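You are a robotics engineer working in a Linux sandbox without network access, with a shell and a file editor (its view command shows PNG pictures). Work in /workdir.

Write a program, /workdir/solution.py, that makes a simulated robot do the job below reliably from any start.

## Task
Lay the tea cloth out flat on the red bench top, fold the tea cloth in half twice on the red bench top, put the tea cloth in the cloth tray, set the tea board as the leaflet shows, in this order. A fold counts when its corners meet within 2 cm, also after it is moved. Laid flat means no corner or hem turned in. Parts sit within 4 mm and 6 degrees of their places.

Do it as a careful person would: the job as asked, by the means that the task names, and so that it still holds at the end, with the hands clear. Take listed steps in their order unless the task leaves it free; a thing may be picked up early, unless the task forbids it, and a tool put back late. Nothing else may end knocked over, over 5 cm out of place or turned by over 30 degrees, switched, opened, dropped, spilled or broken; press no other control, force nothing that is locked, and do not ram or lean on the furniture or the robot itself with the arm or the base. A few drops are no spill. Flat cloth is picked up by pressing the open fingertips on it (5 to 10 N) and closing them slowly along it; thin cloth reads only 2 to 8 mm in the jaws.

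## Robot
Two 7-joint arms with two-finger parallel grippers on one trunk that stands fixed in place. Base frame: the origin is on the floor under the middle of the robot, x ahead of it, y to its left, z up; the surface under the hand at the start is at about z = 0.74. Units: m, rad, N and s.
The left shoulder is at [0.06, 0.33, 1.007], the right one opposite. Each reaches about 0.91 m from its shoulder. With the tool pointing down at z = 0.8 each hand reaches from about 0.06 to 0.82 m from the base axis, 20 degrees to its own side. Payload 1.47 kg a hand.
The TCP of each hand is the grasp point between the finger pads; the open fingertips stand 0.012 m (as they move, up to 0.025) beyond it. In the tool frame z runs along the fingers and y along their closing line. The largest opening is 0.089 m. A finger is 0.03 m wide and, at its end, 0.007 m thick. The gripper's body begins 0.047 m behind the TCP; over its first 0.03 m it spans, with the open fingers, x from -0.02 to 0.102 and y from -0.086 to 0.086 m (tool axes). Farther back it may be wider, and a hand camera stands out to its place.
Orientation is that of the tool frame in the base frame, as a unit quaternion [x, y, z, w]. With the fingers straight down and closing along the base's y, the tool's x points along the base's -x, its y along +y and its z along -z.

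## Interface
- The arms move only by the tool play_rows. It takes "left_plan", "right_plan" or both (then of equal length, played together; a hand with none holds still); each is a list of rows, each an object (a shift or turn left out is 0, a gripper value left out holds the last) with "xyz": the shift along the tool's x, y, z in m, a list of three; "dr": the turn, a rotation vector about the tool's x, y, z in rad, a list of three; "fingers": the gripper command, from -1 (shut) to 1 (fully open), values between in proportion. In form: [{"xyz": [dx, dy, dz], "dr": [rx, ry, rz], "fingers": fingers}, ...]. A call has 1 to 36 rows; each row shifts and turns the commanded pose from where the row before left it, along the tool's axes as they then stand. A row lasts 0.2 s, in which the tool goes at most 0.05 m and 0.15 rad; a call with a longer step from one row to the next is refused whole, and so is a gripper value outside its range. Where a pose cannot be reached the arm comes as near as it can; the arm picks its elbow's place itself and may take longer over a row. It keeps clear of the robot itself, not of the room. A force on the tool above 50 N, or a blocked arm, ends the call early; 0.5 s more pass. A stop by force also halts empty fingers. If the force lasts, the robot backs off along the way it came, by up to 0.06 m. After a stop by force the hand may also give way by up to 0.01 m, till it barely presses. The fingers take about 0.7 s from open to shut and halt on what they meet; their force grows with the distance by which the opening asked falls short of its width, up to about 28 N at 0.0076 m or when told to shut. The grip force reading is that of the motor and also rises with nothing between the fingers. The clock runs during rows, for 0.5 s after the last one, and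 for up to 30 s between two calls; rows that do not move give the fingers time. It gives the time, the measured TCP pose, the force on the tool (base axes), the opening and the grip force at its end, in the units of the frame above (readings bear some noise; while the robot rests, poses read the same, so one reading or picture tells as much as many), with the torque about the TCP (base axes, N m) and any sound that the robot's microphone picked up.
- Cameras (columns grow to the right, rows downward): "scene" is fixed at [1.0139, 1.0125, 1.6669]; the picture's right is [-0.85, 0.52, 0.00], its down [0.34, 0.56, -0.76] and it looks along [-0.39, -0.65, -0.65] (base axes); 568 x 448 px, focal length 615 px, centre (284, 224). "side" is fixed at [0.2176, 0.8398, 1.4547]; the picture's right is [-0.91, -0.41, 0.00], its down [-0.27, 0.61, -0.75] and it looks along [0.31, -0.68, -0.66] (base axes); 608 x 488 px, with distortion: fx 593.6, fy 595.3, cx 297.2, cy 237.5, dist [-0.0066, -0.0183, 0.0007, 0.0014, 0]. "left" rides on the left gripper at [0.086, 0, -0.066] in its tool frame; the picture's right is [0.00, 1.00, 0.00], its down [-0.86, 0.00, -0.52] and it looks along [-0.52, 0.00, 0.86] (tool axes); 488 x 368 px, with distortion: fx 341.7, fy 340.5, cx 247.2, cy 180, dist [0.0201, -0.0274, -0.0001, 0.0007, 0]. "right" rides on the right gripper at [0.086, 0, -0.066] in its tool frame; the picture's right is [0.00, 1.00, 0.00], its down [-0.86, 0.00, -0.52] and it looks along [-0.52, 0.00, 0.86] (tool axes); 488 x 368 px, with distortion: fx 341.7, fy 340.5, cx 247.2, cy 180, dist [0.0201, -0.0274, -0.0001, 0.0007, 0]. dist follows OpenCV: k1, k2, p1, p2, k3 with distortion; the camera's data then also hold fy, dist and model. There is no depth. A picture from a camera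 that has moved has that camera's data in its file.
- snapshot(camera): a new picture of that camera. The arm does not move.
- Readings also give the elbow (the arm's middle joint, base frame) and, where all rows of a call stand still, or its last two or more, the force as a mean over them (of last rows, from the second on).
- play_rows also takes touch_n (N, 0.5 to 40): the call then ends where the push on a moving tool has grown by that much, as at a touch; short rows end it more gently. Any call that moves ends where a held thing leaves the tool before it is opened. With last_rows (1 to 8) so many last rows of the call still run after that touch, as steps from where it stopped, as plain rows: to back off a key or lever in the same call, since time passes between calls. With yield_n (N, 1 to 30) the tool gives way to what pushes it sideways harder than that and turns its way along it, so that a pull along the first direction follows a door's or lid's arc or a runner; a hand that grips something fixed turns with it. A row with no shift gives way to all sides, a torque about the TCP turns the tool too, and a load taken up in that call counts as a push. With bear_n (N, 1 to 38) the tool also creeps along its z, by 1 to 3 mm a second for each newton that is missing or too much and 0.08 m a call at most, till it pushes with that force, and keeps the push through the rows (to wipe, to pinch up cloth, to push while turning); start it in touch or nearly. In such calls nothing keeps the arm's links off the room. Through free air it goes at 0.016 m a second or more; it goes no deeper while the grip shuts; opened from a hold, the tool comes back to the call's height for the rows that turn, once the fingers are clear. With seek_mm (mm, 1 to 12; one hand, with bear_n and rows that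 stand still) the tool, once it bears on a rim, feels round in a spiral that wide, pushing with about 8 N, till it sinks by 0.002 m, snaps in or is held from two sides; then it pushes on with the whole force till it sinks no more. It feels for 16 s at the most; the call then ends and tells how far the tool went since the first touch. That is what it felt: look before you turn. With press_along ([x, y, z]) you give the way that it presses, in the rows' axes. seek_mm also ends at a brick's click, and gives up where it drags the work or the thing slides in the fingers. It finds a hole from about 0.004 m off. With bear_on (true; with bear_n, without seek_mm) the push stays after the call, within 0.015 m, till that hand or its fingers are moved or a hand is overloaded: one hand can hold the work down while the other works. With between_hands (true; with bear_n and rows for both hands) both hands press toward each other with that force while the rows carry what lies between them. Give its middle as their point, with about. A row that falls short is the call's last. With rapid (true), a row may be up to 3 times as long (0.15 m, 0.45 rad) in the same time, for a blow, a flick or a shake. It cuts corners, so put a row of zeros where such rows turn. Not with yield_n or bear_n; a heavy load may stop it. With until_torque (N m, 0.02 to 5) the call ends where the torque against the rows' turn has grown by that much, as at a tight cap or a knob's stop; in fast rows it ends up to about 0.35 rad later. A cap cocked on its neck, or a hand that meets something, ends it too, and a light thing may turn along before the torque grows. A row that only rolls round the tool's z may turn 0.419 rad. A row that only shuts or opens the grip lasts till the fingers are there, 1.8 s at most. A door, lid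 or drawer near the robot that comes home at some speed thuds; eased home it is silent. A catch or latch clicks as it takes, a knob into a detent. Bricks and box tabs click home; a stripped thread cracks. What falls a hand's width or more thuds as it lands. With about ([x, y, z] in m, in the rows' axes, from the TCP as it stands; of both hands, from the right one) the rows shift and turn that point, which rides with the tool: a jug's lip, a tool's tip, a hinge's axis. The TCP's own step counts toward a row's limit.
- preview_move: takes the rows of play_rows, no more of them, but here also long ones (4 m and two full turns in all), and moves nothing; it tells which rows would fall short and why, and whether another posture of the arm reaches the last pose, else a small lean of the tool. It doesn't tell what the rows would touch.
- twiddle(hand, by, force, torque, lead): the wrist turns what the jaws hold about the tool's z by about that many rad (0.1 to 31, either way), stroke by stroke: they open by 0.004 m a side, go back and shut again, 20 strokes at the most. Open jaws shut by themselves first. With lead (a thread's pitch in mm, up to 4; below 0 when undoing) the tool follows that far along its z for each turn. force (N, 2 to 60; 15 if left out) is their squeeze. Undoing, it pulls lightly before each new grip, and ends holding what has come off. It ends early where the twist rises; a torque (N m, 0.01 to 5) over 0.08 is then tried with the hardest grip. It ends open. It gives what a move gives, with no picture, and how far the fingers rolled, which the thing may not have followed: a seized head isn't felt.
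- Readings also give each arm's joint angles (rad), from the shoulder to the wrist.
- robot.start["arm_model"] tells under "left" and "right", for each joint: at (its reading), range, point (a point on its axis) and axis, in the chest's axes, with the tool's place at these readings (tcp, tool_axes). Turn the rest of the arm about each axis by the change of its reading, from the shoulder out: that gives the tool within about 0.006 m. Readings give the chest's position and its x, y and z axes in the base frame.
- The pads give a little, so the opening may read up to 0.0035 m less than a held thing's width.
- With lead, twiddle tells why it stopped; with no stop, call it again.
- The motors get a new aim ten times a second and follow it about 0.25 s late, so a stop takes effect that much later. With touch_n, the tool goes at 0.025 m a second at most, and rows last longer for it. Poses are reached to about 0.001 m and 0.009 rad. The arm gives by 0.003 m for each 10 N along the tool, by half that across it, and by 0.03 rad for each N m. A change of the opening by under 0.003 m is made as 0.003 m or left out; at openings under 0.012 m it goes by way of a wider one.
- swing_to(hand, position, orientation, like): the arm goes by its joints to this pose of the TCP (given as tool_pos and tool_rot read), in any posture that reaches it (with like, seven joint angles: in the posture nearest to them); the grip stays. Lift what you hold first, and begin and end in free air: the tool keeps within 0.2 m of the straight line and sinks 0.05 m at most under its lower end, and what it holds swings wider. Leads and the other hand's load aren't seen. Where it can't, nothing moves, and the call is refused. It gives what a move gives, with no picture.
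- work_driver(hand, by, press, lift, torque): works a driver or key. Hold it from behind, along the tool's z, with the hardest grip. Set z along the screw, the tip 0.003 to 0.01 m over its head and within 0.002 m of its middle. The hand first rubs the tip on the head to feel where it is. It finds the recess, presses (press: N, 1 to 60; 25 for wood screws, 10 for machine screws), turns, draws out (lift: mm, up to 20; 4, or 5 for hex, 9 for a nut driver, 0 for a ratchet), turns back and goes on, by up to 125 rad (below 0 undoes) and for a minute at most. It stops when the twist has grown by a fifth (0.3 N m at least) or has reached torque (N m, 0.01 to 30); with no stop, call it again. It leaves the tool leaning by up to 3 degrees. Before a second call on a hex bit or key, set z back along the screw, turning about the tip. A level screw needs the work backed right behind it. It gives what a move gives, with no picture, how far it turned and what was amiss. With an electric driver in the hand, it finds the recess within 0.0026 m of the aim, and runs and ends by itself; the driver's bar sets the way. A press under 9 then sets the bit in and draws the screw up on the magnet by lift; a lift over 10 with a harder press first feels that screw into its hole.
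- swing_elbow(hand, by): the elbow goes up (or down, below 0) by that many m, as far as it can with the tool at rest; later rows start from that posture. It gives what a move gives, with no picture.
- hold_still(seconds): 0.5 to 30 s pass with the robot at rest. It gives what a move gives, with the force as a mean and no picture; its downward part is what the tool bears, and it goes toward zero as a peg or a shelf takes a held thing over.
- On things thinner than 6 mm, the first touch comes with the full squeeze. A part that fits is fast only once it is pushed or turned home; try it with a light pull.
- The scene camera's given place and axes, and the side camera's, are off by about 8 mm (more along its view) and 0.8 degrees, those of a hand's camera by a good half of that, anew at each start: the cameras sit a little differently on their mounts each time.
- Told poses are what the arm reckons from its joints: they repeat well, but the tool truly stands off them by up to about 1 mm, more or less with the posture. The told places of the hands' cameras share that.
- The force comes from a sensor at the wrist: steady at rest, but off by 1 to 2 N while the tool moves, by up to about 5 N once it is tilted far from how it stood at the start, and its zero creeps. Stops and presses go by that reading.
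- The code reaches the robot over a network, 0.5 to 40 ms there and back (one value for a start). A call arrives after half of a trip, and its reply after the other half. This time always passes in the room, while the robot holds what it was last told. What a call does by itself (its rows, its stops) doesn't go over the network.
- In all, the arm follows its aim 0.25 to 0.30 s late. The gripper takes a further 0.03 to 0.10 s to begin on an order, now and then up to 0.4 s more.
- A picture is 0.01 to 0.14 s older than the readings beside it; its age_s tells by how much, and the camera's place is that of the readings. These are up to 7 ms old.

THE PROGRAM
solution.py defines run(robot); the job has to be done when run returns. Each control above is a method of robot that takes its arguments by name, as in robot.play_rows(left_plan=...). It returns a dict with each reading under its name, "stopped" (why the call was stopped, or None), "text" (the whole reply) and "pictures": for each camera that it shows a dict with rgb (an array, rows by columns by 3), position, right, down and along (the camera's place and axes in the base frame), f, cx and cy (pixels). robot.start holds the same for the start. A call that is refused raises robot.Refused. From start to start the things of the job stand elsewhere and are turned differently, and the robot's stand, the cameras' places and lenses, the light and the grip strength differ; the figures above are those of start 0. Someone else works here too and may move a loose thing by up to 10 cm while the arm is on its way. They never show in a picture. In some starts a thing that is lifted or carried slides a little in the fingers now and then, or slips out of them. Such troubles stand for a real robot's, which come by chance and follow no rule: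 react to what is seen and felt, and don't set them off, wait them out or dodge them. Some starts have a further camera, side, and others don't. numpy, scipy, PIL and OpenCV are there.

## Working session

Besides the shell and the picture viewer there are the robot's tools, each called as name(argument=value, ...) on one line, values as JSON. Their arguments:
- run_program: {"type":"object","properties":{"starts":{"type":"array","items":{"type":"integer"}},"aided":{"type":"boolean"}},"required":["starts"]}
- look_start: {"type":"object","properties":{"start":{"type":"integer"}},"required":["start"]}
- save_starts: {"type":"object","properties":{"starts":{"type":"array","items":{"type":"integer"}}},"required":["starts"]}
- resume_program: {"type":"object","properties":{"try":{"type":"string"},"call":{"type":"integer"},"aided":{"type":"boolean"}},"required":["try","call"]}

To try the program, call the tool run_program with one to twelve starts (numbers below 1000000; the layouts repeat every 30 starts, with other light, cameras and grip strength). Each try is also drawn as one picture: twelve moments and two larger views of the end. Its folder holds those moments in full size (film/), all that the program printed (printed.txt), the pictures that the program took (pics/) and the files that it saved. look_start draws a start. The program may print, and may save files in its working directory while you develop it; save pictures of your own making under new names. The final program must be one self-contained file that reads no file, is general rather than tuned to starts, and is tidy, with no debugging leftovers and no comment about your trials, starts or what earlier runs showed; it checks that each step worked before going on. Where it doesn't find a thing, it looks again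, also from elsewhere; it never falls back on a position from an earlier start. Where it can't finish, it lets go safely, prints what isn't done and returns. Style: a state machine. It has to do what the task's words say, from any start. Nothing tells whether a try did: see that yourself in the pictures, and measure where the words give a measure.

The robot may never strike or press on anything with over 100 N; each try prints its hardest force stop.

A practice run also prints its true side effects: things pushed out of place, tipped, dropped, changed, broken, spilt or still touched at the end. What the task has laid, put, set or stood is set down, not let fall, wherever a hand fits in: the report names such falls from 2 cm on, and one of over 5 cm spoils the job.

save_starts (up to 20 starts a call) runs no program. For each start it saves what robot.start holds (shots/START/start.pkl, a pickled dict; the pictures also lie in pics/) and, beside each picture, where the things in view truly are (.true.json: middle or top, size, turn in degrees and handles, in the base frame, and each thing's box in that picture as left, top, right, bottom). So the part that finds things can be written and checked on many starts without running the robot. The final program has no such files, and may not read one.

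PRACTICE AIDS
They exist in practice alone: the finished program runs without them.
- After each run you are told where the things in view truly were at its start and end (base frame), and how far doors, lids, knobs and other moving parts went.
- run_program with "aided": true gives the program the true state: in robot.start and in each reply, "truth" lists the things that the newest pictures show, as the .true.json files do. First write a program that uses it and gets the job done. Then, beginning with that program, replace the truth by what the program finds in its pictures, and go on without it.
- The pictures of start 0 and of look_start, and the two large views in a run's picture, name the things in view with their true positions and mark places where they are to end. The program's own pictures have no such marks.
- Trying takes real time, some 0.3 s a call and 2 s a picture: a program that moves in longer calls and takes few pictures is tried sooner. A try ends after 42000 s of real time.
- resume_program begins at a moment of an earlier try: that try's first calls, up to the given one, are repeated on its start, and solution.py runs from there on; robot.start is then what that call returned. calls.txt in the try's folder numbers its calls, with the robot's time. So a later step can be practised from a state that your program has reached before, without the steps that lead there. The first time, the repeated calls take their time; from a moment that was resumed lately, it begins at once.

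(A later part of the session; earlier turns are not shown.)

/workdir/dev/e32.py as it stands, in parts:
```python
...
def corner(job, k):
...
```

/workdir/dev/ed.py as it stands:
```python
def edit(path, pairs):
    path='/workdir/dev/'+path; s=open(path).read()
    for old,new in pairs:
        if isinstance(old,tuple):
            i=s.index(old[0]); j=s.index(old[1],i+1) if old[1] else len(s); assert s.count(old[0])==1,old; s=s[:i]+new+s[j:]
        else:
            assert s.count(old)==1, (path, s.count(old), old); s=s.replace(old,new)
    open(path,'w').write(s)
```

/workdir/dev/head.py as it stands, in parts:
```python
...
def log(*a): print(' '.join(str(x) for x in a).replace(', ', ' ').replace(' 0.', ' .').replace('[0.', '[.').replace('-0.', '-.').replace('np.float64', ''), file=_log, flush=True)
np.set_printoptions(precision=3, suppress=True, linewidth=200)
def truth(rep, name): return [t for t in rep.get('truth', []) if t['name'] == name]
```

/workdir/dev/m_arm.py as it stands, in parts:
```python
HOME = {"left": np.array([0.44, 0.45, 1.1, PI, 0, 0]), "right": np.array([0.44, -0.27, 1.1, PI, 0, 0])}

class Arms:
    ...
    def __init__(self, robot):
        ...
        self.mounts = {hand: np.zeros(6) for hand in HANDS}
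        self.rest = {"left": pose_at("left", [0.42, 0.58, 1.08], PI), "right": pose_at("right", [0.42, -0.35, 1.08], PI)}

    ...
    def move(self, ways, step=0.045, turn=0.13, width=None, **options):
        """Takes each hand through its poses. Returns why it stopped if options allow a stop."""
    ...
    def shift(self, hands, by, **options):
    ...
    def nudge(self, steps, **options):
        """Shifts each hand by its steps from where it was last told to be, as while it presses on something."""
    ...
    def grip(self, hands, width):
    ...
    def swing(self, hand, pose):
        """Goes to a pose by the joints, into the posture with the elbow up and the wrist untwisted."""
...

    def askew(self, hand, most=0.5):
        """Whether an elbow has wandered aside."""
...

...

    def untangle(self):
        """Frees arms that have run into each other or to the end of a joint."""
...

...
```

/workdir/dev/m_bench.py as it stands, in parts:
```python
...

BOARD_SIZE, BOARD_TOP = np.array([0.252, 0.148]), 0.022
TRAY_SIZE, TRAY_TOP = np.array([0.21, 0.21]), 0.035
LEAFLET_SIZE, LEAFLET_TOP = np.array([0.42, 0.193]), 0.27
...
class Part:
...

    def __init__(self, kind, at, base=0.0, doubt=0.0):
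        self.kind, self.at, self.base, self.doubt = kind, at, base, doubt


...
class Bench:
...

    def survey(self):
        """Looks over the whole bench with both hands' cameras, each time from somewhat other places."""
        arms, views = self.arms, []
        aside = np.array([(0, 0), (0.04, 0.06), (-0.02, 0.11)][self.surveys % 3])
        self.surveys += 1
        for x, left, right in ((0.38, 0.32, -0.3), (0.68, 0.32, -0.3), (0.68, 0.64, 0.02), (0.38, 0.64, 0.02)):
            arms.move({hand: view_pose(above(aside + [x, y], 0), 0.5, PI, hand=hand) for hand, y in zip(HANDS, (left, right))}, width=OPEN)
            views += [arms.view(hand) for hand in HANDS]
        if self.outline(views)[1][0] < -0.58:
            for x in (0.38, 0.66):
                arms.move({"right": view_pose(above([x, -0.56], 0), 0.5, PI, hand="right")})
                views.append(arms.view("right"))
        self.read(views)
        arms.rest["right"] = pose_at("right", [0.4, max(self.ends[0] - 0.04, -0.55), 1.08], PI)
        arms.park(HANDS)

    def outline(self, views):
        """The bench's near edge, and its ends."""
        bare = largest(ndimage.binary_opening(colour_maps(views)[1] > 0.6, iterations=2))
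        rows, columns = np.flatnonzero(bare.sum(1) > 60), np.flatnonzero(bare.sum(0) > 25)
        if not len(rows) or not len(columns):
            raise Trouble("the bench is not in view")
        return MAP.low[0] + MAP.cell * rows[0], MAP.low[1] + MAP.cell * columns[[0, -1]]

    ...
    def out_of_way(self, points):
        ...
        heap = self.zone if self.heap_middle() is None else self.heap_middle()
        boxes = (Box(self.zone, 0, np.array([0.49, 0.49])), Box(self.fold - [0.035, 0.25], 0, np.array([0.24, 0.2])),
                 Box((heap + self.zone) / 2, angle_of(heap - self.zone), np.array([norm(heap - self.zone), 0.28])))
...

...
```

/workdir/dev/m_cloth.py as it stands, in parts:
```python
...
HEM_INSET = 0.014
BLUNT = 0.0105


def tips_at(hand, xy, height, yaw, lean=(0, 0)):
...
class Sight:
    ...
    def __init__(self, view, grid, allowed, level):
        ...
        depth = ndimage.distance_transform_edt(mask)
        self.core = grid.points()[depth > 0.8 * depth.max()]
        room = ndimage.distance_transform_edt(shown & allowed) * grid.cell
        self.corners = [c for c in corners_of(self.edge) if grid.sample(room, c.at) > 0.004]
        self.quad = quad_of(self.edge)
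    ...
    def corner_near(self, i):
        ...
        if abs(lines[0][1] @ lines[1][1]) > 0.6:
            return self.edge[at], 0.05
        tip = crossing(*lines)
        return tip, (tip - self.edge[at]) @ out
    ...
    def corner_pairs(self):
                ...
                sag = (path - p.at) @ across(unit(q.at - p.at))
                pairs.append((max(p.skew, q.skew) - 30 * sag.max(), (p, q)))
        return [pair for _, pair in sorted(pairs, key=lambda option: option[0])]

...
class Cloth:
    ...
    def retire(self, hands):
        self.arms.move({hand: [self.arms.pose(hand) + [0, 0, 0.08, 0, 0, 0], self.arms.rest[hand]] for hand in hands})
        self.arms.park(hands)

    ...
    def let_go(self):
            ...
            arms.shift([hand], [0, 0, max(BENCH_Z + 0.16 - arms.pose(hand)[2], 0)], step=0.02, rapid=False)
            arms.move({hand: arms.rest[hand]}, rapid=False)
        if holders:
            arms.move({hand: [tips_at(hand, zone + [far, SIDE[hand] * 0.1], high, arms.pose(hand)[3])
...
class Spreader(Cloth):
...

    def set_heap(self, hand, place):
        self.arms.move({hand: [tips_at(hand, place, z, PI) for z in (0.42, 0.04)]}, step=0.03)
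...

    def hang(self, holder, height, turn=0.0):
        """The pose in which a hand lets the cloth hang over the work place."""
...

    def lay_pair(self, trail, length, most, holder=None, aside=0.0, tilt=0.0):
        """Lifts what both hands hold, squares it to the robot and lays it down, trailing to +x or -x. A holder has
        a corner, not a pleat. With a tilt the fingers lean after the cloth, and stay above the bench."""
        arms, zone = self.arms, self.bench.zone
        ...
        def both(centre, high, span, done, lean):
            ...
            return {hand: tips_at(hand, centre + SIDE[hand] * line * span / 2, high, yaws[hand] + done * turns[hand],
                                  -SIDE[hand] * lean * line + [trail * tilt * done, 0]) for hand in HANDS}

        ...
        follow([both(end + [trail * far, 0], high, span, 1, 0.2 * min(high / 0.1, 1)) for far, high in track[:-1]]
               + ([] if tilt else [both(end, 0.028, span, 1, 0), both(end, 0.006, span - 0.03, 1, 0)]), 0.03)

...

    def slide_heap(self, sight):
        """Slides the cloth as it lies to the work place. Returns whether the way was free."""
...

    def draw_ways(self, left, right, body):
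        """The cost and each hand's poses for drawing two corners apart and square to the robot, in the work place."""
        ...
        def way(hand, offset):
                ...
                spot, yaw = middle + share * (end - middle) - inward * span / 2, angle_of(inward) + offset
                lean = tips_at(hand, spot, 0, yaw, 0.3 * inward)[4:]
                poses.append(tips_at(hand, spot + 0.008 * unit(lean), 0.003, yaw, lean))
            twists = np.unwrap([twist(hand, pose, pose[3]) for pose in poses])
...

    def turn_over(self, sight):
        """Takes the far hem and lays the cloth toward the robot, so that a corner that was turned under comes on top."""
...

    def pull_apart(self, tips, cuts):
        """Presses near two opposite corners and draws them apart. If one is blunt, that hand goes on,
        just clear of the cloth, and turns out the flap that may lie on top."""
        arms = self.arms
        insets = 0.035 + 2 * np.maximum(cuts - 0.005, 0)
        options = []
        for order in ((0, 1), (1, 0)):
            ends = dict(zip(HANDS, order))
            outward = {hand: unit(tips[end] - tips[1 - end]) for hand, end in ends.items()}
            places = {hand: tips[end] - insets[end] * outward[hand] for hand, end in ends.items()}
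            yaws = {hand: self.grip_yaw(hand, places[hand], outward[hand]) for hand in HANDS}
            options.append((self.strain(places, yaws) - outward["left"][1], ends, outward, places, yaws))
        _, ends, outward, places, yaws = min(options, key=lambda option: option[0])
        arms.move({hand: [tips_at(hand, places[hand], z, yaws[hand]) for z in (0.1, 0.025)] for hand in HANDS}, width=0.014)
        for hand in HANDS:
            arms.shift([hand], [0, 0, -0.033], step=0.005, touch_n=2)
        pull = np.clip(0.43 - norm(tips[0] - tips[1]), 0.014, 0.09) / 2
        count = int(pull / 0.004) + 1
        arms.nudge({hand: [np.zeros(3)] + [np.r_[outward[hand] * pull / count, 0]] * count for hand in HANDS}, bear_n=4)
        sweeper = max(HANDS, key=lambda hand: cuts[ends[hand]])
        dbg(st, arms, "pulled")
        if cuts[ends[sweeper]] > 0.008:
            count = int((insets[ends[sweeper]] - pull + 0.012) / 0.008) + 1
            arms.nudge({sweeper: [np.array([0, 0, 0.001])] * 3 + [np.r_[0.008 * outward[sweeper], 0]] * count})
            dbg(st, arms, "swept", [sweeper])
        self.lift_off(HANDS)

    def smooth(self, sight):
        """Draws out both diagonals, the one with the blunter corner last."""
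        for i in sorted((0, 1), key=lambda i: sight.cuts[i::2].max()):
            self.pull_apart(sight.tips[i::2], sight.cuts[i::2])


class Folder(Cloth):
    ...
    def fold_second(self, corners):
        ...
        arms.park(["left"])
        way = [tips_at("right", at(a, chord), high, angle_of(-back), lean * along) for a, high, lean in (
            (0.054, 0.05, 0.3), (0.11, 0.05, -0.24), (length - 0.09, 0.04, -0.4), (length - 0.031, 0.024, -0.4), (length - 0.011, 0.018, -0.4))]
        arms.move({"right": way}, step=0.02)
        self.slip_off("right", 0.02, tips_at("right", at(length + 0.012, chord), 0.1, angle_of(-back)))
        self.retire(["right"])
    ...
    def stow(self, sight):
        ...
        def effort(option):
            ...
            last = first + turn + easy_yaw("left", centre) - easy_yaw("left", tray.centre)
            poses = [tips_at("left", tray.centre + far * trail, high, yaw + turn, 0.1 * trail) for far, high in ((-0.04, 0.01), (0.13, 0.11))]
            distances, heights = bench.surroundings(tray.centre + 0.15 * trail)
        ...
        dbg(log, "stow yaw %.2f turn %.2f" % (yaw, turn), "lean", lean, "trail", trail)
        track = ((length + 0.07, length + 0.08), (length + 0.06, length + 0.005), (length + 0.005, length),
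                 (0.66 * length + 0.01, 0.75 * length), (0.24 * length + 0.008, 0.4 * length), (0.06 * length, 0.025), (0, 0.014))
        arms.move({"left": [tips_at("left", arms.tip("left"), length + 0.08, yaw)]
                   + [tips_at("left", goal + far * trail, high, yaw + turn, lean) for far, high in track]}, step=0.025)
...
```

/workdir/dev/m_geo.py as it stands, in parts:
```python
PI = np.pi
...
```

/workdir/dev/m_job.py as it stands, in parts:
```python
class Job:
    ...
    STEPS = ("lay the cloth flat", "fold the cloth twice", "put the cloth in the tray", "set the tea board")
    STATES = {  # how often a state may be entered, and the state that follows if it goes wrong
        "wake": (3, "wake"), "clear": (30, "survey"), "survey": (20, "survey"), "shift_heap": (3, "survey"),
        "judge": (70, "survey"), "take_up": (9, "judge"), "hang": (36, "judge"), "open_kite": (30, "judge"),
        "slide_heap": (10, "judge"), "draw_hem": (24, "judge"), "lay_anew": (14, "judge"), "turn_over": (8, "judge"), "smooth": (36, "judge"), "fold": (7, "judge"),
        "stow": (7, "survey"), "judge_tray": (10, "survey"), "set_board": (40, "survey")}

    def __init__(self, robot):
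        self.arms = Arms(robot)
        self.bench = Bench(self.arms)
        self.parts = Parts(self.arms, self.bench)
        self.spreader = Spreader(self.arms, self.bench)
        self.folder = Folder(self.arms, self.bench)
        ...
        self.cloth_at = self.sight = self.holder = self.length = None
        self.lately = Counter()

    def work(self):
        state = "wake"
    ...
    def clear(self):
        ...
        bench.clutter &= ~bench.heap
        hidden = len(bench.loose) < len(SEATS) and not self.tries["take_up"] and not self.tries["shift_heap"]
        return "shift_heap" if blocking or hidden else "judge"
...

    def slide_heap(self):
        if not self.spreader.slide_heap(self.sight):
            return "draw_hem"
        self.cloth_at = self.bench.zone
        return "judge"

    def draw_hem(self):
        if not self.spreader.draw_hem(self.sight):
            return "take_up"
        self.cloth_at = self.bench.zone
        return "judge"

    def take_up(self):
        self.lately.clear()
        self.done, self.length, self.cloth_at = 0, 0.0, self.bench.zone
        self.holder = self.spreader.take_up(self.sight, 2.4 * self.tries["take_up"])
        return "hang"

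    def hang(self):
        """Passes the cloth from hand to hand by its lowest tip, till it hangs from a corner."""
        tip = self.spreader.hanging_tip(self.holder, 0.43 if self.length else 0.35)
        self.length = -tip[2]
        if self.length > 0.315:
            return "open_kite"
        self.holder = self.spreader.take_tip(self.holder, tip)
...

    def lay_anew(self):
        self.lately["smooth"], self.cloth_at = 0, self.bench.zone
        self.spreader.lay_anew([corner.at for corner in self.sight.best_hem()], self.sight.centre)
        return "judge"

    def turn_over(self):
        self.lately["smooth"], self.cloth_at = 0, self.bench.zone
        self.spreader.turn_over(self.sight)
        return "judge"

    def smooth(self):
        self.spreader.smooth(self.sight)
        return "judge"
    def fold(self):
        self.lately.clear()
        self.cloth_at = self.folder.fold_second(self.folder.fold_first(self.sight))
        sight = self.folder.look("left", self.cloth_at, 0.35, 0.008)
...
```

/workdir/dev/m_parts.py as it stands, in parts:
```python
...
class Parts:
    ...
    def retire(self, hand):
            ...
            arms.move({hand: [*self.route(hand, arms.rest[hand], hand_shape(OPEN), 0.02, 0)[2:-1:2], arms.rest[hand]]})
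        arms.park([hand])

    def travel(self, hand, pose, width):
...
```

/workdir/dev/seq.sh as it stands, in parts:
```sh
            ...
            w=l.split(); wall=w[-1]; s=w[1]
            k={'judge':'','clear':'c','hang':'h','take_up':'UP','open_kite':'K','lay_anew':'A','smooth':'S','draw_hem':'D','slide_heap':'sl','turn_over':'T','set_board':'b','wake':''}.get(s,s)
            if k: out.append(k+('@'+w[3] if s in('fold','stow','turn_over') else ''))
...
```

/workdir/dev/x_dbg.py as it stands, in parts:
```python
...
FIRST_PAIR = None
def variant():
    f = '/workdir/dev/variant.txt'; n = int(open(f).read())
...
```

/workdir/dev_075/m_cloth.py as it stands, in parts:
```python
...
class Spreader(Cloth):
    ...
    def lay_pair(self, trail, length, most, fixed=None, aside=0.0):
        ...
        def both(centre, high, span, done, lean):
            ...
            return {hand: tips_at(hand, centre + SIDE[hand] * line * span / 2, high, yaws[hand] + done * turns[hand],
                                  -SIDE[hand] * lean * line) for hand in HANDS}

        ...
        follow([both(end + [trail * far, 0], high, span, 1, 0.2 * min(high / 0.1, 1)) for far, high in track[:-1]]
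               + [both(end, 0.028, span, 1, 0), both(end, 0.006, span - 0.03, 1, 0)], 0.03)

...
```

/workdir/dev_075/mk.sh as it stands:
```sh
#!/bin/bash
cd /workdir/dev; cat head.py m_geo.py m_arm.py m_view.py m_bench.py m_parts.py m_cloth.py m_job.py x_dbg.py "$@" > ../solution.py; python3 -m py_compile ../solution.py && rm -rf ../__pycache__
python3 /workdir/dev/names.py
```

```bash
cd /workdir && python3 - <<'Q'
import glob,re,numpy as np,json
for d in sorted(glob.glob('runs/07[4-6]_*')+glob.glob('runs/083_*')):
    try: L=open(d+'/log.txt').read().split('\n')
    except: continue
    st=None;ch=''
    for l in L:
        if l.startswith('>'): st=l.split()[1]
        if l.startswith('chord'): ch=l
        if 'max2d' in l and l.startswith('   ') and st in('fold','judge_tray'):
            C=np.array([int(x) for x in re.findall(r'-?\d+',l[l.index('[['):l.index(']]')])]).reshape(4,3); C=C[np.argsort(C[:,2])]; C[:,:2]-=C[0,:2].copy()
            print(d[5:8],d[-3:],st[:6],l.split()[1],l.split()[3],C.tolist(),ch if st=='fold' else '')
T=json.load(open(glob.glob('shots/0/pics/*scene*.true.json')[0]))
print([t for t in (T if isinstance(T,list) else T['things']) if 'tray' in t['name']])
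Q
```

```text
075 180 fold 22 22 [[0, 0, 2], [-2, -3, 3], [-9, -7, 5], [-12, -18, 7]] chord .06274453557224409 depth .01870358929630168 length .29065179899275567
075 181 fold 21 24 [[0, 0, 1], [-2, -2, 2], [-16, -10, 8], [-14, -16, 12]] chord .06495769621381595 depth .0201801332535112 length .2887427968656998
075 182 fold 13 14 [[0, 0, 1], [0, 2, 2], [-5, -2, 8], [-4, -11, 9]] chord .06553617387617502 depth .015374456428335567 length .2864356781313198
075 185 fold 25 25 [[0, 0, 1], [-2, -3, 4], [-5, -8, 4], [-6, -24, 5]] chord .06900753820822886 depth .008513308267094639 length .2788431436829029
075 195 fold 13 14 [[0, 0, 1], [9, -4, 1], [7, -3, 3], [-3, -10, 6]] chord .062266698152453566 depth .020417665732955288 length .2930464460792891
076 217 fold 12 12 [[0, 0, 3], [-1, -12, 3], [-2, -11, 5], [-2, -4, 5]] chord .06696574196553026 depth .0322106937621485 length .2940037097736877
076 217 judge_ 13 13 [[0, 0, 6], [-3, 2, 7], [10, 5, 7], [10, 2, 9]] 
076 220 fold 15 22 [[0, 0, 1], [-1, -1, 4], [-8, -9, 15], [-8, -13, 17]] chord .058583224324331 depth .02217297819856502 length .2868375577303946
076 220 judge_ 14 20 [[0, 0, 6], [1, 0, 9], [-10, -8, 22], [-1, -3, 23]] 
076 223 fold 20 20 [[0, 0, 2], [-3, -20, 5], [-4, -3, 7], [-3, -3, 8]] chord .06909447683256548 depth .013513658225174294 length .27671114694008875
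076 223 fold 11 15 [[0, 0, 3], [-1, -2, 4], [3, -1, 8], [3, -12, 12]] chord .07293908112717802 depth .015905754231756816 length .2774266527508239
076 224 fold 8 11 [[0, 0, 1], [5, -3, 1], [0, -7, 9], [-2, 1, 9]] chord .06558550096248905 depth .03509401832164083 length .2992513694278729
076 224 judge_ 9 12 [[0, 0, 6], [5, -4, 6], [-3, -8, 14], [-4, 0, 14]] 
083 241 fold 15 22 [[0, 0, 1], [0, -4, 5], [-3, -3, 16], [-5, -14, 18]] chord .064 depth .013 length .277
083 241 judge_ 10 17 [[0, 0, 6], [6, 6, 10], [5, 3, 20], [5, -4, 22]] 
083 250 fold 4 7 [[0, 0, 1], [-2, 1, 2], [-4, 3, 4], [-3, 4, 6]] chord .070 depth .014 length .277
083 250 judge_ 23 23 [[0, 0, 6], [-13, 3, 6], [8, -7, 6], [-10, 5, 8]] 
083 251 fold 39 39 [[0, 0, 1], [22, -31, 4], [-8, -15, 4], [-4, -2, 6]] chord .068 depth .033 length .293
083 251 judge_ 43 43 [[0, 0, 6], [-41, -12, 6], [-9, -1, 8], [-8, 1, 22]] 
083 255 fold 12 19 [[0, 0, 1], [-1, 1, 3], [-3, 12, 14], [-5, 2, 19]] chord .064 depth .020 length .284
083 255 judge_ 19 24 [[0, 0, 7], [2, 4, 9], [7, 18, 21], [2, 3, 25]] 
083 261 fold 14 15 [[0, 0, 1], [-3, -3, 4], [-3, 11, 8], [-5, 0, 11]] chord .069 depth .030 length .293
083 261 judge_ 17 18 [[0, 0, 6], [-6, 3, 9], [-13, 9, 12], [-16, 5, 13]] 
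[{'name': 'tray', 'top': [0.667, 0.33, 0.745], 'size': [0.2, 0.2], 'yaw': -78.0}, {'name': 'cloth tray', 'centre': [0.667, 0.33, 0.749], 'size': [0.21, 0.21, 0.018], 'yaw': -78.0, 'tilt': 0, 'foot_top_z': [0.74, 0.758], 'box': [167, 282, 319, 406]}]
```

```bash
cd /workdir && ls runs/*/corner_*.pkl | head -20; cat > /tmp/a.py <<'Q'
import sys; sys.path.insert(0,'/workdir/dev'); from lib import *
exec(src())
rows=[]
for f in sorted(glob.glob('runs/076_start22[03]/corner_*.pkl'))[:3]:
    out,quad,C=pickle.load(open(f,'rb')); r=[]
    for D,t in out:
        v=View.__new__(View); v.__dict__.update(D); im=v.rgb[...,::-1].copy(); c=v.project(C.mean(0)).astype(int)
        for q in C: cv2.circle(im,tuple(int(x) for x in v.project(q)),1,(0,255,255),-1)
        r.append(cv2.resize(cv2.getRectSubPix(im,(260,200),(float(c[0]),float(c[1])-40)),None,fx=1.5,fy=1.5,interpolation=cv2.INTER_CUBIC))
    while len(r)<3: r.append(np.zeros((300,390,3),np.uint8))
    rows.append(np.hstack(r)); print(f)
cv2.imwrite('view/a.png',np.vstack(rows))
Q
python3 /tmp/a.py
```

```text
runs/076_start217/corner_bench13.pkl
runs/076_start217/corner_tray15.pkl
runs/076_start220/corner_bench12.pkl
runs/076_start220/corner_tray14.pkl
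runs/076_start223/corner_bench11.pkl
runs/076_start223/corner_bench25.pkl
runs/076_start223/corner_tray13.pkl
runs/076_start224/corner_bench11.pkl
runs/076_start224/corner_tray15.pkl
runs/076_start227/corner_bench16.pkl
runs/076_start220/corner_bench12.pkl
runs/076_start220/corner_tray14.pkl
runs/076_start223/corner_bench11.pkl
```

View /workdir/view/a.png

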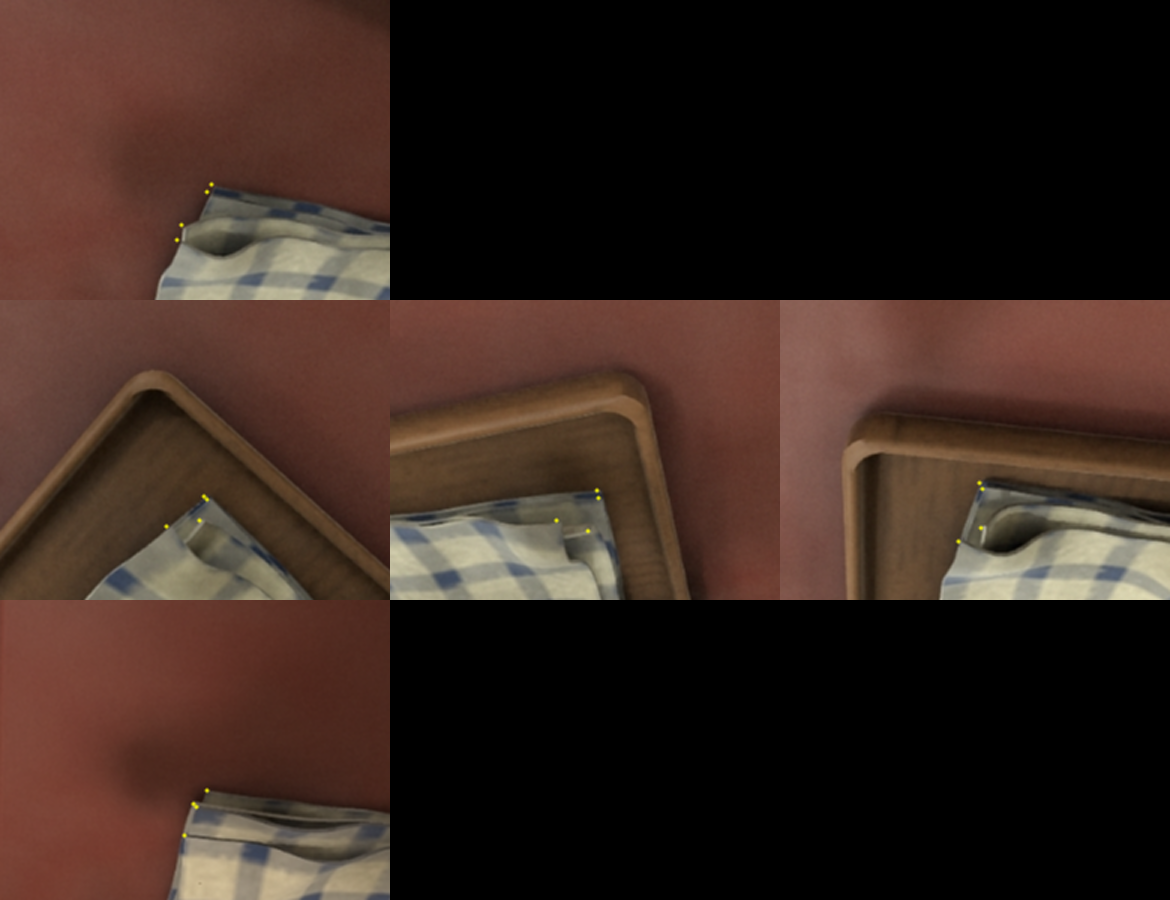

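```bash
cd /workdir
cd dev && cp -r . ../dev_086 && python3 - <<'Q'
from ed import edit
edit('m_bench.py',[(('    def survey(self):','    def outline(self'),'''    def survey(self):
        """Looks over the whole bench with both hands' cameras; if parts are missing, once more from other places."""
        arms, views = self.arms, []
        for _ in range(2):
            aside = np.array([(0, 0), (0.05, 0.07), (-0.02, 0.12)][self.surveys % 3])
            self.surveys += 1
            for ys, xs in (((0.32, -0.3), (0.36, 0.53, 0.7)), ((0.64, 0.02), (0.7, 0.53, 0.36))):
                for x in xs:
                    arms.move({hand: view_pose(above(aside + [x, y], 0), 0.5, PI, hand=hand) for hand, y in zip(HANDS, ys)}, width=OPEN)
                    views += [arms.view(hand) for hand in HANDS]
            if self.outline(views)[1][0] < -0.58:
                for x in (0.38, 0.66):
                    arms.move({"right": view_pose(above([x, -0.56], 0), 0.5, PI, hand="right")})
                    views.append(arms.view("right"))
            self.read(views)
            arms.rest["right"] = pose_at("right", [0.4, max(self.ends[0] - 0.04, -0.55), 1.08], PI)
            arms.park(HANDS)
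            dbg(log, "survey", len(self.loose), len(self.seated))
            if len(self.loose) + len(self.seated) >= len(SEATS):
                return

'''),
('np.array([0.49, 0.49])','np.array([0.49, 0.53])'),
('BOARD_SIZE, BOARD_TOP = np.array([0.252, 0.148]), 0.022\nTRAY_SIZE, TRAY_TOP = np.array([0.21, 0.21]), 0.035','BOARD_SIZE, BOARD_TOP = np.array([0.252, 0.148]), 0.022\nTRAY_SIZE, TRAY_TOP = np.array([0.21, 0.21]), 0.022'),
])
edit('m_cloth.py',[
('''        self.core = grid.points()[depth > 0.8 * depth.max()]
''','''        self.core = grid.points()[depth > 0.8 * depth.max()]
        self.inner = grid.points()[depth > min(0.028 / grid.cell, 0.8 * depth.max())]
'''),
('''            return self.edge[at], 0.05
''','''            return corner, max((corner - self.edge[at]) @ out, 0.02)
'''),
('''                pairs.append((max(p.skew, q.skew) - 30 * sag.max(), (p, q)))
''','''                straight = sum(min(hem.length, 0.1) for hem in p.hems + q.hems)
                pairs.append((0.2 * (p.skew + q.skew) + 3 * sag.max() - straight, (p, q)))
'''),
(('    def slide_heap(self, sight):','    def draw_ways('),'''    def slide_way(self, sight, points, way, most):
        """The poses, by hand, for sliding the cloth by the foremost of some points as far as there is room, and how far that is."""
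        offsets = points - sight.centre
        place = points[np.argmax(offsets @ way - 0.7 * abs(offsets @ across(way)))]
        runs = np.linspace(0, most, int(most / 0.02) + 2)
        outlines = sight.edge[::8] + runs[:, None, None] * way
        room = np.minimum(self.bench.surroundings(outlines)[0].min(-1), self.bench.inset(outlines))
        free = (room > np.minimum(room[0] - 0.002, 0.008)).all(1)
        options = []
        for hand in HANDS:
            poses = np.array([tips_at(hand, place + run * way, 0.003, PI) for run in runs])
            fine = free & (self.bench.gaps(poses, 0.03) > 0.012) & (abs(reach(hand, place + runs[:, None] * way) - 0.505) < 0.225)
            count = max(np.argmin(np.r_[fine, False]), 1)
            options.append((runs[count - 1] - 0.05 * abs(reach(hand, poses).mean() - 0.47), {hand: poses[:count]}, runs[count - 1]))
        return max(options, key=lambda option: option[0])[1:]

    def slide_heap(self, sight):
        """Slides the cloth as it lies to the work place. Returns whether the way was free."""
        by = self.bench.zone - sight.centre
        ways, run = self.slide_way(sight, sight.core, unit(by), norm(by))
        dbg(log, "slide", by, run)
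        if run > 0.03:
            self.drag(ways, 0.03)
        return run > 0.03

    def shift_heap(self, sight):
        """Slides the cloth away from what stands by it, or else lifts it away."""
        bench = self.bench
        options = [(way, *self.slide_way(sight, sight.core, way, 0.16)) for way in FAN[::2]]
        _, ways, run = max(options, key=lambda option: 2 * option[2] - norm(sight.centre + option[2] * option[0] - bench.zone))
        dbg(log, "shift", run)
        if run > 0.07:
            self.drag(ways, 0.03)
            return
        places = bench.zone + np.mgrid[-0.1:0.11:0.02, -0.2:0.21:0.02].reshape(2, -1).T
        room = np.min([bench.surroundings(places)[0].min(-1), bench.inset(places), norm(places - sight.centre)], axis=0)
        hand = self.take_up(sight, 0)
        self.arms.move({hand: [tips_at(hand, places[np.argmax(room)], z, PI) for z in (0.42, 0.04)]}, step=0.03)
        self.arms.grip([hand], 0.05)
        self.arms.shift([hand], [0, 0, 0.05], step=0.02, rapid=False)
        self.retire([hand])

    def tow(self, sight, tried):
        """Slides the cloth away from a blunt corner or a short side, so that what is turned under rolls out.
        It favours ways that were not tried lately, and returns the one it took, or None."""
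        middle = sight.quad.mean(0)
        blunt = np.clip((sight.cuts - 0.006) / 0.012, 0, 1.5)
        short = np.clip((CLOTH_SIDE - norm(sight.middles - np.roll(sight.middles, 2, 0))) / 0.02, 0, 1.5)
        options = []
        for start, need in zip([*sight.quad, *sight.middles], [*blunt, *(short + 0.4 * (blunt + np.roll(blunt, 1)))]):
            way, off = unit(middle - start), sight.centre - self.bench.zone
            ways, run = self.slide_way(sight, sight.inner, way, np.sqrt(max(TOW_RANGE ** 2 - (off @ across(way)) ** 2, 0)) - off @ way)
            if run > 0.05:
                options.append(((need + 0.4) * min(run, 0.11) / (1 + 3 * sum(max(way @ old - 0.5, 0) * 2 for old in tried)), way, ways, run))
        if not options:
            return None
        _, way, ways, run = max(options, key=lambda option: option[0])
        dbg(log, "tow", way, run, list(ways), "blunt", blunt, "short", short)
        self.drag(ways, 0.03)
        return way

'''),
(('    def set_heap(self','    def hang(self'),''),
(('    def turn_over(self','    def smooth(self'),'''    def pull_apart(self, tips, cuts):
        """Holds the cloth down near the blunter of two opposite corners and draws out the other one.
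        Then the first hand goes outward, just clear of the cloth, and turns out a flap that may lie on top."""
        arms = self.arms
        insets = 0.035 + np.minimum(2 * np.maximum(cuts - 0.005, 0), 0.12)
        insets[np.argmin(cuts)] += 0.008
        options = []
        for order in ((0, 1), (1, 0)):
            ends = dict(zip(HANDS, order))
            outward = {hand: unit(tips[end] - tips[1 - end]) for hand, end in ends.items()}
            places = {hand: tips[end] - insets[end] * outward[hand] for hand, end in ends.items()}
            yaws = {hand: self.grip_yaw(hand, places[hand], outward[hand]) for hand in HANDS}
            options.append((self.strain(places, yaws) - outward["left"][1], ends, outward, places, yaws))
        _, ends, outward, places, yaws = min(options, key=lambda option: option[0])
        arms.move({hand: [tips_at(hand, places[hand], z, yaws[hand]) for z in (0.1, 0.025)] for hand in HANDS}, width=0.014)
        for hand in HANDS:
            arms.shift([hand], [0, 0, -0.033], step=0.005, touch_n=2)
        drawer = HANDS[ends["right"] == np.argmin(cuts)]
        holder = OTHER[drawer]
        pull = np.clip(0.43 - norm(tips[0] - tips[1]), 0.014, 0.06)
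        count = int(pull / 0.006) + 1
        arms.nudge({hand: [np.zeros(3)] + [np.r_[outward[hand] * pull / count * (hand == drawer), 0]] * count for hand in HANDS}, bear_n=4)
        dbg(st, arms, "pulled")
        if cuts.max() > 0.008:
            count = int((insets[ends[holder]] + 0.012) / 0.008) + 1
            arms.nudge({holder: [np.array([0, 0, 0.001])] * 3 + [np.r_[0.008 * outward[holder], 0]] * count})
            dbg(st, arms, "swept", [holder])
        self.lift_off(HANDS)

'''),
('''        for i in sorted((0, 1), key=lambda i: sight.cuts[i::2].max()):
            self.pull_apart(sight.tips[i::2], sight.cuts[i::2])
''','''        shortfall = CLOTH_SIDE - 0.008 - np.minimum(sight.sides, np.roll(sight.sides, -1))
        cuts = np.maximum(sight.cuts, np.minimum(0.7 * shortfall, 0.025) * wide)
        for i in sorted((0, 1), key=lambda i: cuts[i::2].max()):
            self.pull_apart(sight.tips[i::2], cuts[i::2])
'''),
('''    def smooth(self, sight):
        """Draws out both diagonals, the one with the blunter corner last."""''','''    def smooth(self, sight, wide):
        """Draws out both diagonals, the one with the blunter corner last. With wide, it also sweeps where a side is short."""'''),
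('BLUNT = 0.0105\n','BLUNT = 0.0105\nTOW_RANGE = 0.085\n'),
('''holder=None, aside=0.0, tilt=0.0):
        """Lifts what both hands hold, squares it to the robot and lays it down, trailing to +x or -x. A holder has
        a corner, not a pleat. With a tilt the fingers lean after the cloth, and stay above the bench."""''','''holder=None, aside=0.0):
        """Lifts what both hands hold, squares it to the robot and lays it down, trailing to +x or -x.
        A holder has a corner, not a pleat."""'''),
('-SIDE[hand] * lean * line + [trail * tilt * done, 0])','-SIDE[hand] * lean * line)'),
('+ ([] if tilt else [both(end, 0.028, span, 1, 0), both(end, 0.006, span - 0.03, 1, 0)]), 0.03)','+ [both(end, 0.028, span, 1, 0), both(end, 0.006, span - 0.03, 1, 0)], 0.03)'),
('''        way = [tips_at("right", at(a, chord), high, angle_of(-back), lean * along) for a, high, lean in (
            (0.054, 0.05, 0.3), (0.11, 0.05, -0.24), (length - 0.09, 0.04, -0.4), (length - 0.031, 0.024, -0.4), (length - 0.011, 0.018, -0.4))]
''','''        path = ((0.054, 0, 0.05, 0.4), (0.11, 0, 0.05, 0.2), (length - 0.09, 0, 0.04, 0.15), (length - 0.036, 0, 0.028, 0.15),
                (length - 0.022, 0, 0.022, 0.05), (length - 0.011, 0, 0.018, -0.45))
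        path = dbg(fold_path, path, length)
        way = [tips_at("right", at(a, chord + b), high, angle_of(-back), lean * along) for a, b, high, lean in path]
'''),
('''        self.slip_off("right", 0.02, tips_at("right", at(length + 0.012''','''        dbg(scene_spread, arms, "held")
        self.slip_off("right", 0.02, tips_at("right", at(length + 0.012'''),
('''        track = ((length + 0.07, length + 0.08), (length + 0.06, length + 0.005), (length + 0.005, length),
                 (0.66 * length + 0.01, 0.75 * length), (0.24 * length + 0.008, 0.4 * length), (0.06 * length, 0.025), (0, 0.014))
''','''        rim = (tray.centre - goal) @ trail + TRAY_SIZE[0] / 2
        track = ((rim + 0.04, length + 0.08), (rim + 0.035, length + 0.015), (rim - 0.02, 0.075), (rim - 0.07, 0.045), (0.025, 0.026), (0, 0.014))
'''),
('(-0.04, 0.01), (0.13, 0.11))]','(-0.04, 0.01), (0.14, 0.12))]'),
])
edit('m_job.py',[
(('    STATES = {','    def __init__'),'''    STATES = {  # how often a state may be entered, and the state that follows if it goes wrong
        "wake": (3, "wake"), "clear": (30, "survey"), "survey": (20, "survey"), "shift_heap": (4, "survey"),
        "judge": (150, "survey"), "slide_heap": (20, "judge"), "draw_hem": (30, "judge"), "lay_anew": (30, "judge"),
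        "tow": (70, "judge"), "smooth": (50, "judge"), "take_up": (9, "judge"), "hang": (36, "judge"), "open_kite": (30, "judge"),
        "fold": (7, "judge"), "stow": (7, "survey"), "judge_tray": (10, "survey"), "set_board": (40, "survey")}
    MEANS = {  # from how large a share of the cloth on which means are tried in turn, while none gets it further
        0.8: "smooth tow smooth tow tow smooth tow tow smooth lay_anew smooth tow tow smooth",
        0.6: "lay_anew tow tow tow tow lay_anew draw_hem lay_anew",
        0.0: "lay_anew draw_hem lay_anew draw_hem"}

'''),
('''        self.lately = Counter()

    def work''','''        self.start_afresh(0.0)

    def start_afresh(self, share):
        """Forgets which means were tried, as the cloth lies in a new way."""
        self.best_share, self.lately, self.towed = share, Counter(), []

    def work'''),
(('        hidden = len(bench.loose)','    def slide_heap'),'''        hidden = len(bench.loose) < len(SEATS) and not self.tries["judge"] and not self.tries["shift_heap"]
        return "shift_heap" if hidden or blocking and self.tries["shift_heap"] < 3 else "judge"

    def shift_heap(self):
        """Takes the cloth off parts that it hides or hems in."""
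        sight = self.spreader.look("left", self.cloth_at, 0.45)
        self.arms.park(["left"])
        self.spreader.shift_heap(sight)
        return "survey"

    def judge(self):
        """Looks how the cloth lies, and picks the means to get it flat."""
        sight = self.sight = self.spreader.look("left", self.cloth_at, 0.53)
        self.arms.park(["left"])
        self.cloth_at, share = sight.centre, sight.open_share()
        if self.done == 2 and sight.is_stack():
            return "stow"
        if share > self.best_share + 0.03:
            self.start_afresh(share)
        if norm(sight.centre - self.bench.zone) > TOW_RANGE + 0.02 and self.lately["slide_heap"] < 2:
            return "slide_heap"
        self.done = int(sight.is_flat())
        if self.done:
            return "fold"
        hem = sight.best_hem()
        barred = {"smooth": sight.cuts.max() > 0.07,
                  "lay_anew": not hem or self.spreader.hem_grips([corner.at for corner in hem], sight.centre, 0.008)[0] > 2.5}
        due = Counter()
        for state in next(means for least, means in self.MEANS.items() if share > least).split():
            due[state] += 1
            if self.lately[state] < due[state] and not barred.get(state):
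                return state
        return "take_up"

'''),
(('    def slide_heap','    def hang('),'''    def slide_heap(self):
        if self.spreader.slide_heap(self.sight):
            self.cloth_at = self.bench.zone
        return "judge"

    def draw_hem(self):
        if self.spreader.draw_hem(self.sight):
            self.cloth_at = self.bench.zone
        return "judge"

    def tow(self):
        way = self.spreader.tow(self.sight, self.towed)
        if way is not None:
            self.towed.append(way)
            self.cloth_at = self.bench.zone
        return "judge"

    def take_up(self):
        self.start_afresh(0.0)
        self.done, self.length, self.cloth_at = 0, 0.0, self.bench.zone
        self.holder = self.spreader.take_up(self.sight, 2.4 * self.tries["take_up"])
        return "hang"

'''),
(('    def lay_anew(self)','        self.cloth_at = self.folder.fold_second'),'''    def lay_anew(self):
        self.cloth_at = self.bench.zone
        self.spreader.lay_anew([corner.at for corner in self.sight.best_hem()], self.sight.centre)
        return "judge"

    def smooth(self):
        self.spreader.smooth(self.sight, self.lately["smooth"] > 1)
        return "judge"

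    def fold(self):
        self.start_afresh(0.0)
'''),
])
s=open('x_dbg.py').read()
s=s.replace("def variant():","def fold_path(path, length): return path\ndef variant():")
open('x_dbg.py','w').write(s)
Q
cat > e30.py <<'Q'
STOP_AT, RESUME, CAP, CORNER_SHOTS = (), {}, 1100, False
Q
sed -i "s/'turn_over':'T'/'tow':'t'/" seq.sh; cd .. ; dev/mk.sh e30.py; python3 dev/mock3.py -q 107 120 121 123 2>&1 | tail -30; grep -h "^> fold" runs/083_start2{41,51,55}/log.txt; grep -A1 -B3 -h "TROUBLE" runs/083_start2{42,52,59}/log.txt | cut -c1-220 | head -60
```

```text
judge: the cloth is not in view
TROUBLE the cloth is not in view [.503 .27  1.169] [ .4   -.455  1.08 ] call 419
judge: the cloth is not in view
TROUBLE the cloth is not in view [.503 .27  1.169] [ .4   -.455  1.08 ] call 456
judge: the cloth is not in view
TROUBLE the cloth is not in view [.503 .27  1.169] [ .4   -.455  1.08 ] call 493
judge: the cloth is not in view
TROUBLE the cloth is not in view [.503 .27  1.169] [ .4   -.455  1.08 ] call 530
judge: the cloth is not in view
TROUBLE the cloth is not in view [.503 .27  1.169] [ .4   -.455  1.08 ] call 567
judge: the cloth is not in view
TROUBLE the cloth is not in view [.503 .27  1.169] [ .4   -.455  1.08 ] call 604
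judge: the cloth is not in view
TROUBLE the cloth is not in view [.503 .27  1.169] [ .4   -.455  1.08 ] call 641
judge: the cloth is not in view
TROUBLE the cloth is not in view [.503 .27  1.169] [ .4   -.455  1.08 ] call 678
judge: the cloth is not in view
TROUBLE the cloth is not in view [.503 .27  1.169] [ .4   -.455  1.08 ] call 715
judge: the cloth is not in view
TROUBLE the cloth is not in view [.503 .27  1.169] [ .4   -.455  1.08 ] call 752
judge: the cloth is not in view
TROUBLE the cloth is not in view [.503 .27  1.169] [ .4   -.455  1.08 ] call 789
judge: the cloth is not in view
TROUBLE the cloth is not in view [.503 .27  1.169] [ .4   -.455  1.08 ] call 826
judge: the cloth is not in view
TROUBLE the cloth is not in view [.503 .27  1.169] [ .4   -.455  1.08 ] call 863
judge: the cloth is not in view
TROUBLE the cloth is not in view [.503 .27  1.169] [ .4   -.455  1.08 ] call 900
Not done: lay the cloth flat, fold the cloth twice, put the cloth in the tray, set the tea board
123 calls 629 time 698 cpu 13 Counter({'clear': 28, 'judge': 22, 'survey': 21, 'wake': 1, 'slide_heap': 1})
> fold call 476 t 967.9 wall 3073
> fold call 499 t 971.4 wall 3339
> fold call 340 t 662.7 wall 1178
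   pressed | l [.51  .05  .748] w0.0137 | r [ .422 -.025  .747] w0.0137 stopped in row 12 (r
   drawn | l [.376 .128 .744] w0.0144 | r [ .378 -.126  .742] w0.0144 
ELBOW 199 [ .013 -.542  1.211] [-1.981  .918  2.231] [ .389 -.3    .979]
TROUBLE a move was stopped: stopped in row 10 (right hand): the arm was blocked (forearm on something outside); the commanded pose is now the measured one [.398 .362 .98 ] [ .389 -.3    .979] call 199
ELBOW 200 [ .013 -.542  1.211] [-1.981  .918  2.229] [ .389 -.3    .979]
--
ELBOW 204 [ .013 -.542  1.211] [-1.981  .918  2.229] [ .389 -.3    .979]
ELBOW 205 [-.004 -.538  1.21 ] [-2.056  .927  2.267] [ .391 -.364  1.019]
ELBOW 206 [-.006 -.54   1.207] [-2.059  .939  2.262] [ .395 -.41   1.048]
TROUBLE in let_go a move was stopped: stopped in row 3 (right hand): the arm was blocked; the commanded pose is now the measured one
ELBOW 207 [-.006 -.54   1.207] [-2.059  .939  2.262] [ .395 -.41   1.047]
--
   air | l [.486 .012 .877] w0.0019 | r [.485 .    1.125] w0.0022 
> hang call 397 t 716.7 wall 2134
votes -5.011894010034865 [-.14  -.14   .012]
TROUBLE no tip of the hanging cloth shows [.483 .001 1.229] [ .443 -.208  .993] call 418
> judge call 425 t 753.2 wall 2325
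--
draw cost 1.20
   pressed | l [ .366 -.063  .746] w0.0133 | r [ .61  -.081  .746] w0.0136 stopped in row 12 (r
SHORT left [ .37   .157  .77  -3.071 -.    -.3  ] [ .345  .053  .763 -2.248  .227 -.214] [-2.203 -.148 3.067 2.747 .389 -.066 1.37]
TROUBLE the left hand fell short [.345 .053 .763] [ .517 -.122  .77 ] call 288
straighten via home left [-1.988  .902  2.028]
--
stretch .2902787915139793 .3365179997750203
  o15 sides [308 107 331 101] area .328 cuts [50 50 50 50] dent 39 true (0.33 array([204 249 132 179]) array([368  48]))
> open_kite call 447 t 882.7 wall 2944
TROUBLE the cloth does not open from this corner [.409 .05  1.136] [ .347 -.151  .77 ] call 447
ELBOW 453 [-.016 -.49   1.246] [ .901 -.74  -.867] [ .4   -.46   1.078]
--
> clear call 142 t 237.6 wall 432
relay cup left [ .489 -.024] [.58 .52]
width .0
TROUBLE the grip on the cup is not right [ .496 -.02   .831] [ .4  -.41  1.08] call 151
> survey call 154 t 259.8 wall 451
--
> shift_heap call 193 t 322.4 wall 517
  o1 sides [185 138 157 175] area .219 cuts [50 50 21 50] dent 73 true (0.25 array([129 128 161 101]) array([100  88]))
   ridge | l [.637 .344 .786] w0.0008 
TROUBLE a move was stopped: stopped in row 23 (left hand): the held thing left the tool; the commanded pose is now the measured one [.553 .104 1.184] [ .4  -.41  1.08] call 202
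> survey call 205 t 343.9 wall 584
--
draw cost .28
   pressed | l [.603 .011 .746] w0.014 | r [ .55  -.075  .749] w0.014 stopped in row 11 (r
SHORT left [ .63   .137  .77  -1.571 -.    -.3  ] [ .627  .099  .769 -1.6    .008 -.351] [.211 .677 .108 1.73 .436 .672 1.499]
TROUBLE the left hand fell short [.627 .099 .769] [ .625 -.105  .77 ] call 247
SHORT left [ .627  .1    .9   -1.578  .006 -.348] [ .63   .126  .888 -1.574  .001 -.3  ] [.232 .475 .024 1.672 .344 .948 1.627]
TROUBLE in let_go the left hand fell short
> judge call 268 t 456.1 wall 823
--
   held | l [.414 .069 .763] w0.0027 | r [ .416 -.092  .763] w0.0032 
stretch .15536222890661427 .18971736352222496
ELBOW 312 [ .071 -.487  1.26 ] [-1.768  .651  2.248] [ .391 -.212  .951]
TROUBLE a move was stopped: stopped in row 8 (right hand): the arm was blocked (forearm on something outside); the commanded pose is now the measured one [.4   .273 .95 ] [ .391 -.212  .951] call 312
ELBOW 313 [ .071 -.487  1.26 ] [-1.766  .653  2.246] [ .391 -.212  .951]
--
ELBOW 317 [ .071 -.487  1.26 ] [-1.766  .653  2.246] [ .391 -.212  .951]
ELBOW 318 [ .058 -.486  1.261] [-1.84   .653  2.29 ] [ .392 -.225  .961]
ELBOW 319 [ .047 -.484  1.261] [-1.906  .656  2.33 ] [ .393 -.239  .971]
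TROUBLE in let_go a move was stopped: stopped in row 2 (right hand): the arm was blocked (forearm on something outside); the commanded pose is now the measured one
```

```bash
cd /workdir/dev && python3 - <<'Q'
from ed import edit
edit('m_arm.py',[
('"right": np.array([0.44, -0.27, 1.1, PI, 0, 0])','"right": np.array([0.5, -0.27, 1.1, PI, 0, 0])'),
('pose_at("right", [0.42, -0.35, 1.08], PI)','pose_at("right", [0.5, -0.35, 1.08], PI)'),
(('    def askew(self','    def untangle'),'''    def askew(self, hand):
        """Whether an elbow has wandered aside."""
        return abs(self.last[hand + "_joint angles"][2]) > 0.5 or self.last[hand + "_elbow"][2] < SHOULDER[hand][2] + 0.2

    def halfway(self, hand):
        """A pose on the way to the place of rest that keeps the wrist away from the shoulder."""
        pose = self.pose(hand)
        middle = (pose + self.rest[hand]) / 2
        middle[:2] += unit(middle[:2] - SHOULDER[hand][:2]) * max(0.44 - reach(hand, middle), 0)
        middle[3] = easy_yaw(hand, middle) + (twist(hand, pose, pose[3]) + twist(hand, self.rest[hand], PI)) / 2
        return middle

    def park(self, hands):
        """Takes hands that are in free air to their places of rest, and brings back their elbows.
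        The right elbow comes back first, as a wall may stand on its side."""
        ways = {hand: [self.halfway(hand), self.rest[hand]] for hand in hands
                if norm(self.pose(hand)[:3] - self.rest[hand][:3]) > 0.01 and not (hand == "right" and self.askew(hand))}
        if ways:
            self.move(ways)
        for hand in filter(self.askew, hands):
            dbg(log, "straighten", hand, np.array(self.last[hand + "_joint angles"][:3]), self.pose(hand)[:3])
            if hand == "right" and arm_gap({hand: HOME[hand], "left": self.pose("left")}) > 0.1:
                self.swing(hand, HOME[hand])
                self.move({hand: self.rest[hand]})
            else:
                self.swing(hand, self.rest[hand])

''')])
edit('m_bench.py',[('[0.4, max(self.ends[0] - 0.04, -0.55), 1.08]','[0.49, max(self.ends[0] - 0.04, -0.55), 1.08]')])
edit('m_cloth.py',[
('''        self.arms.move({hand: [self.arms.pose(hand) + [0, 0, 0.08, 0, 0, 0], self.arms.rest[hand]] for hand in hands})
''','''        self.arms.shift(hands, [0, 0, 0.1])
'''),
('''            arms.move({hand: arms.rest[hand]}, rapid=False)
''','''            arms.park([hand])
'''),
('0.3 * inward)[4:]','np.interp(span, [0.17, 0.26], [0.3, 0.01]) * inward)[4:]'),
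('spot + 0.008 * unit(lean)','spot + 0.027 * lean'),
])
Q
cd ..; dev/mk.sh e30.py; python3 dev/mock3.py 123 2>&1 | grep -A3 "^slide" | head -12
```

```text
slide [-.1   -.466] .0
> judge call 157 t 213.09999999999988 wall 7
judge: the cloth is not in view
TROUBLE the cloth is not in view [.499 .271 1.169] [ .49  -.455  1.08 ] call 160
```

```bash
cd /workdir; sed -i 's|^            count = max(np.argmin(np.r_\[fine, False\]), 1)|&\n            log(hand, free*1, self.bench.gaps(poses, 0.03), place, room.min(1))|' solution.py; python3 dev/mock3.py 123 2>&1 | grep -B3 "^slide" | head -12; python3 - <<'Q'
import sys,glob,pickle,numpy as np
for d in sorted(glob.glob('/workdir/runs/0[78][356]_*')):
    f=sorted(glob.glob(d+'/state*.pkl'),key=lambda f:float(f.split('state')[-1][:-4]))
    if len(f)<2: continue
    B=pickle.load(open(f[1],'rb'))[4]
    if B['heap'] is None or B['zone'] is None: continue
    c=np.array([.1,-.9])+.005*np.argwhere(B['heap']).mean(0); print(d[-3:],np.round(c-B['zone'],2),end='; ')
Q
```

```text
> slide_heap call 157 t 213.09999999999988 wall 7
left [1 1 1 1 1 1 1 1 1 1 1 1 1 1 1 1 1 1 1 1 1 1 1 1 1] [-.003  .     .003  .007  .009  .01   .012  .013  .015  .017  .019  .021  .023  .027  .036  .05   .066  .083  .101  .12   .133  .133  .135  .14   .146] [.566 .254] [.008 .011 .015 .018 .021 .024 .027 .03  .034 .037 .04  .042 .046 .049 .052 .056 .059 .063 .069 .08  .094 .109 .126 .132 .127]
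right [1 1 1 1 1 1 1 1 1 1 1 1 1 1 1 1 1 1 1 1 1 1 1 1 1] [.012 .011 .01  .009 .009 .01  .012 .013 .015 .017 .019 .021 .023 .027 .036 .05  .066 .083 .101 .12  .133 .133 .135 .14  .146] [.566 .254] [.008 .011 .015 .018 .021 .024 .027 .03  .034 .037 .04  .042 .046 .049 .052 .056 .059 .063 .069 .08  .094 .109 .126 .132 .127]
slide [-.1   -.466] .0Traceback (most recent call last):
  File "<stdin>", line 6, in <module>
KeyError: 'heap'
```

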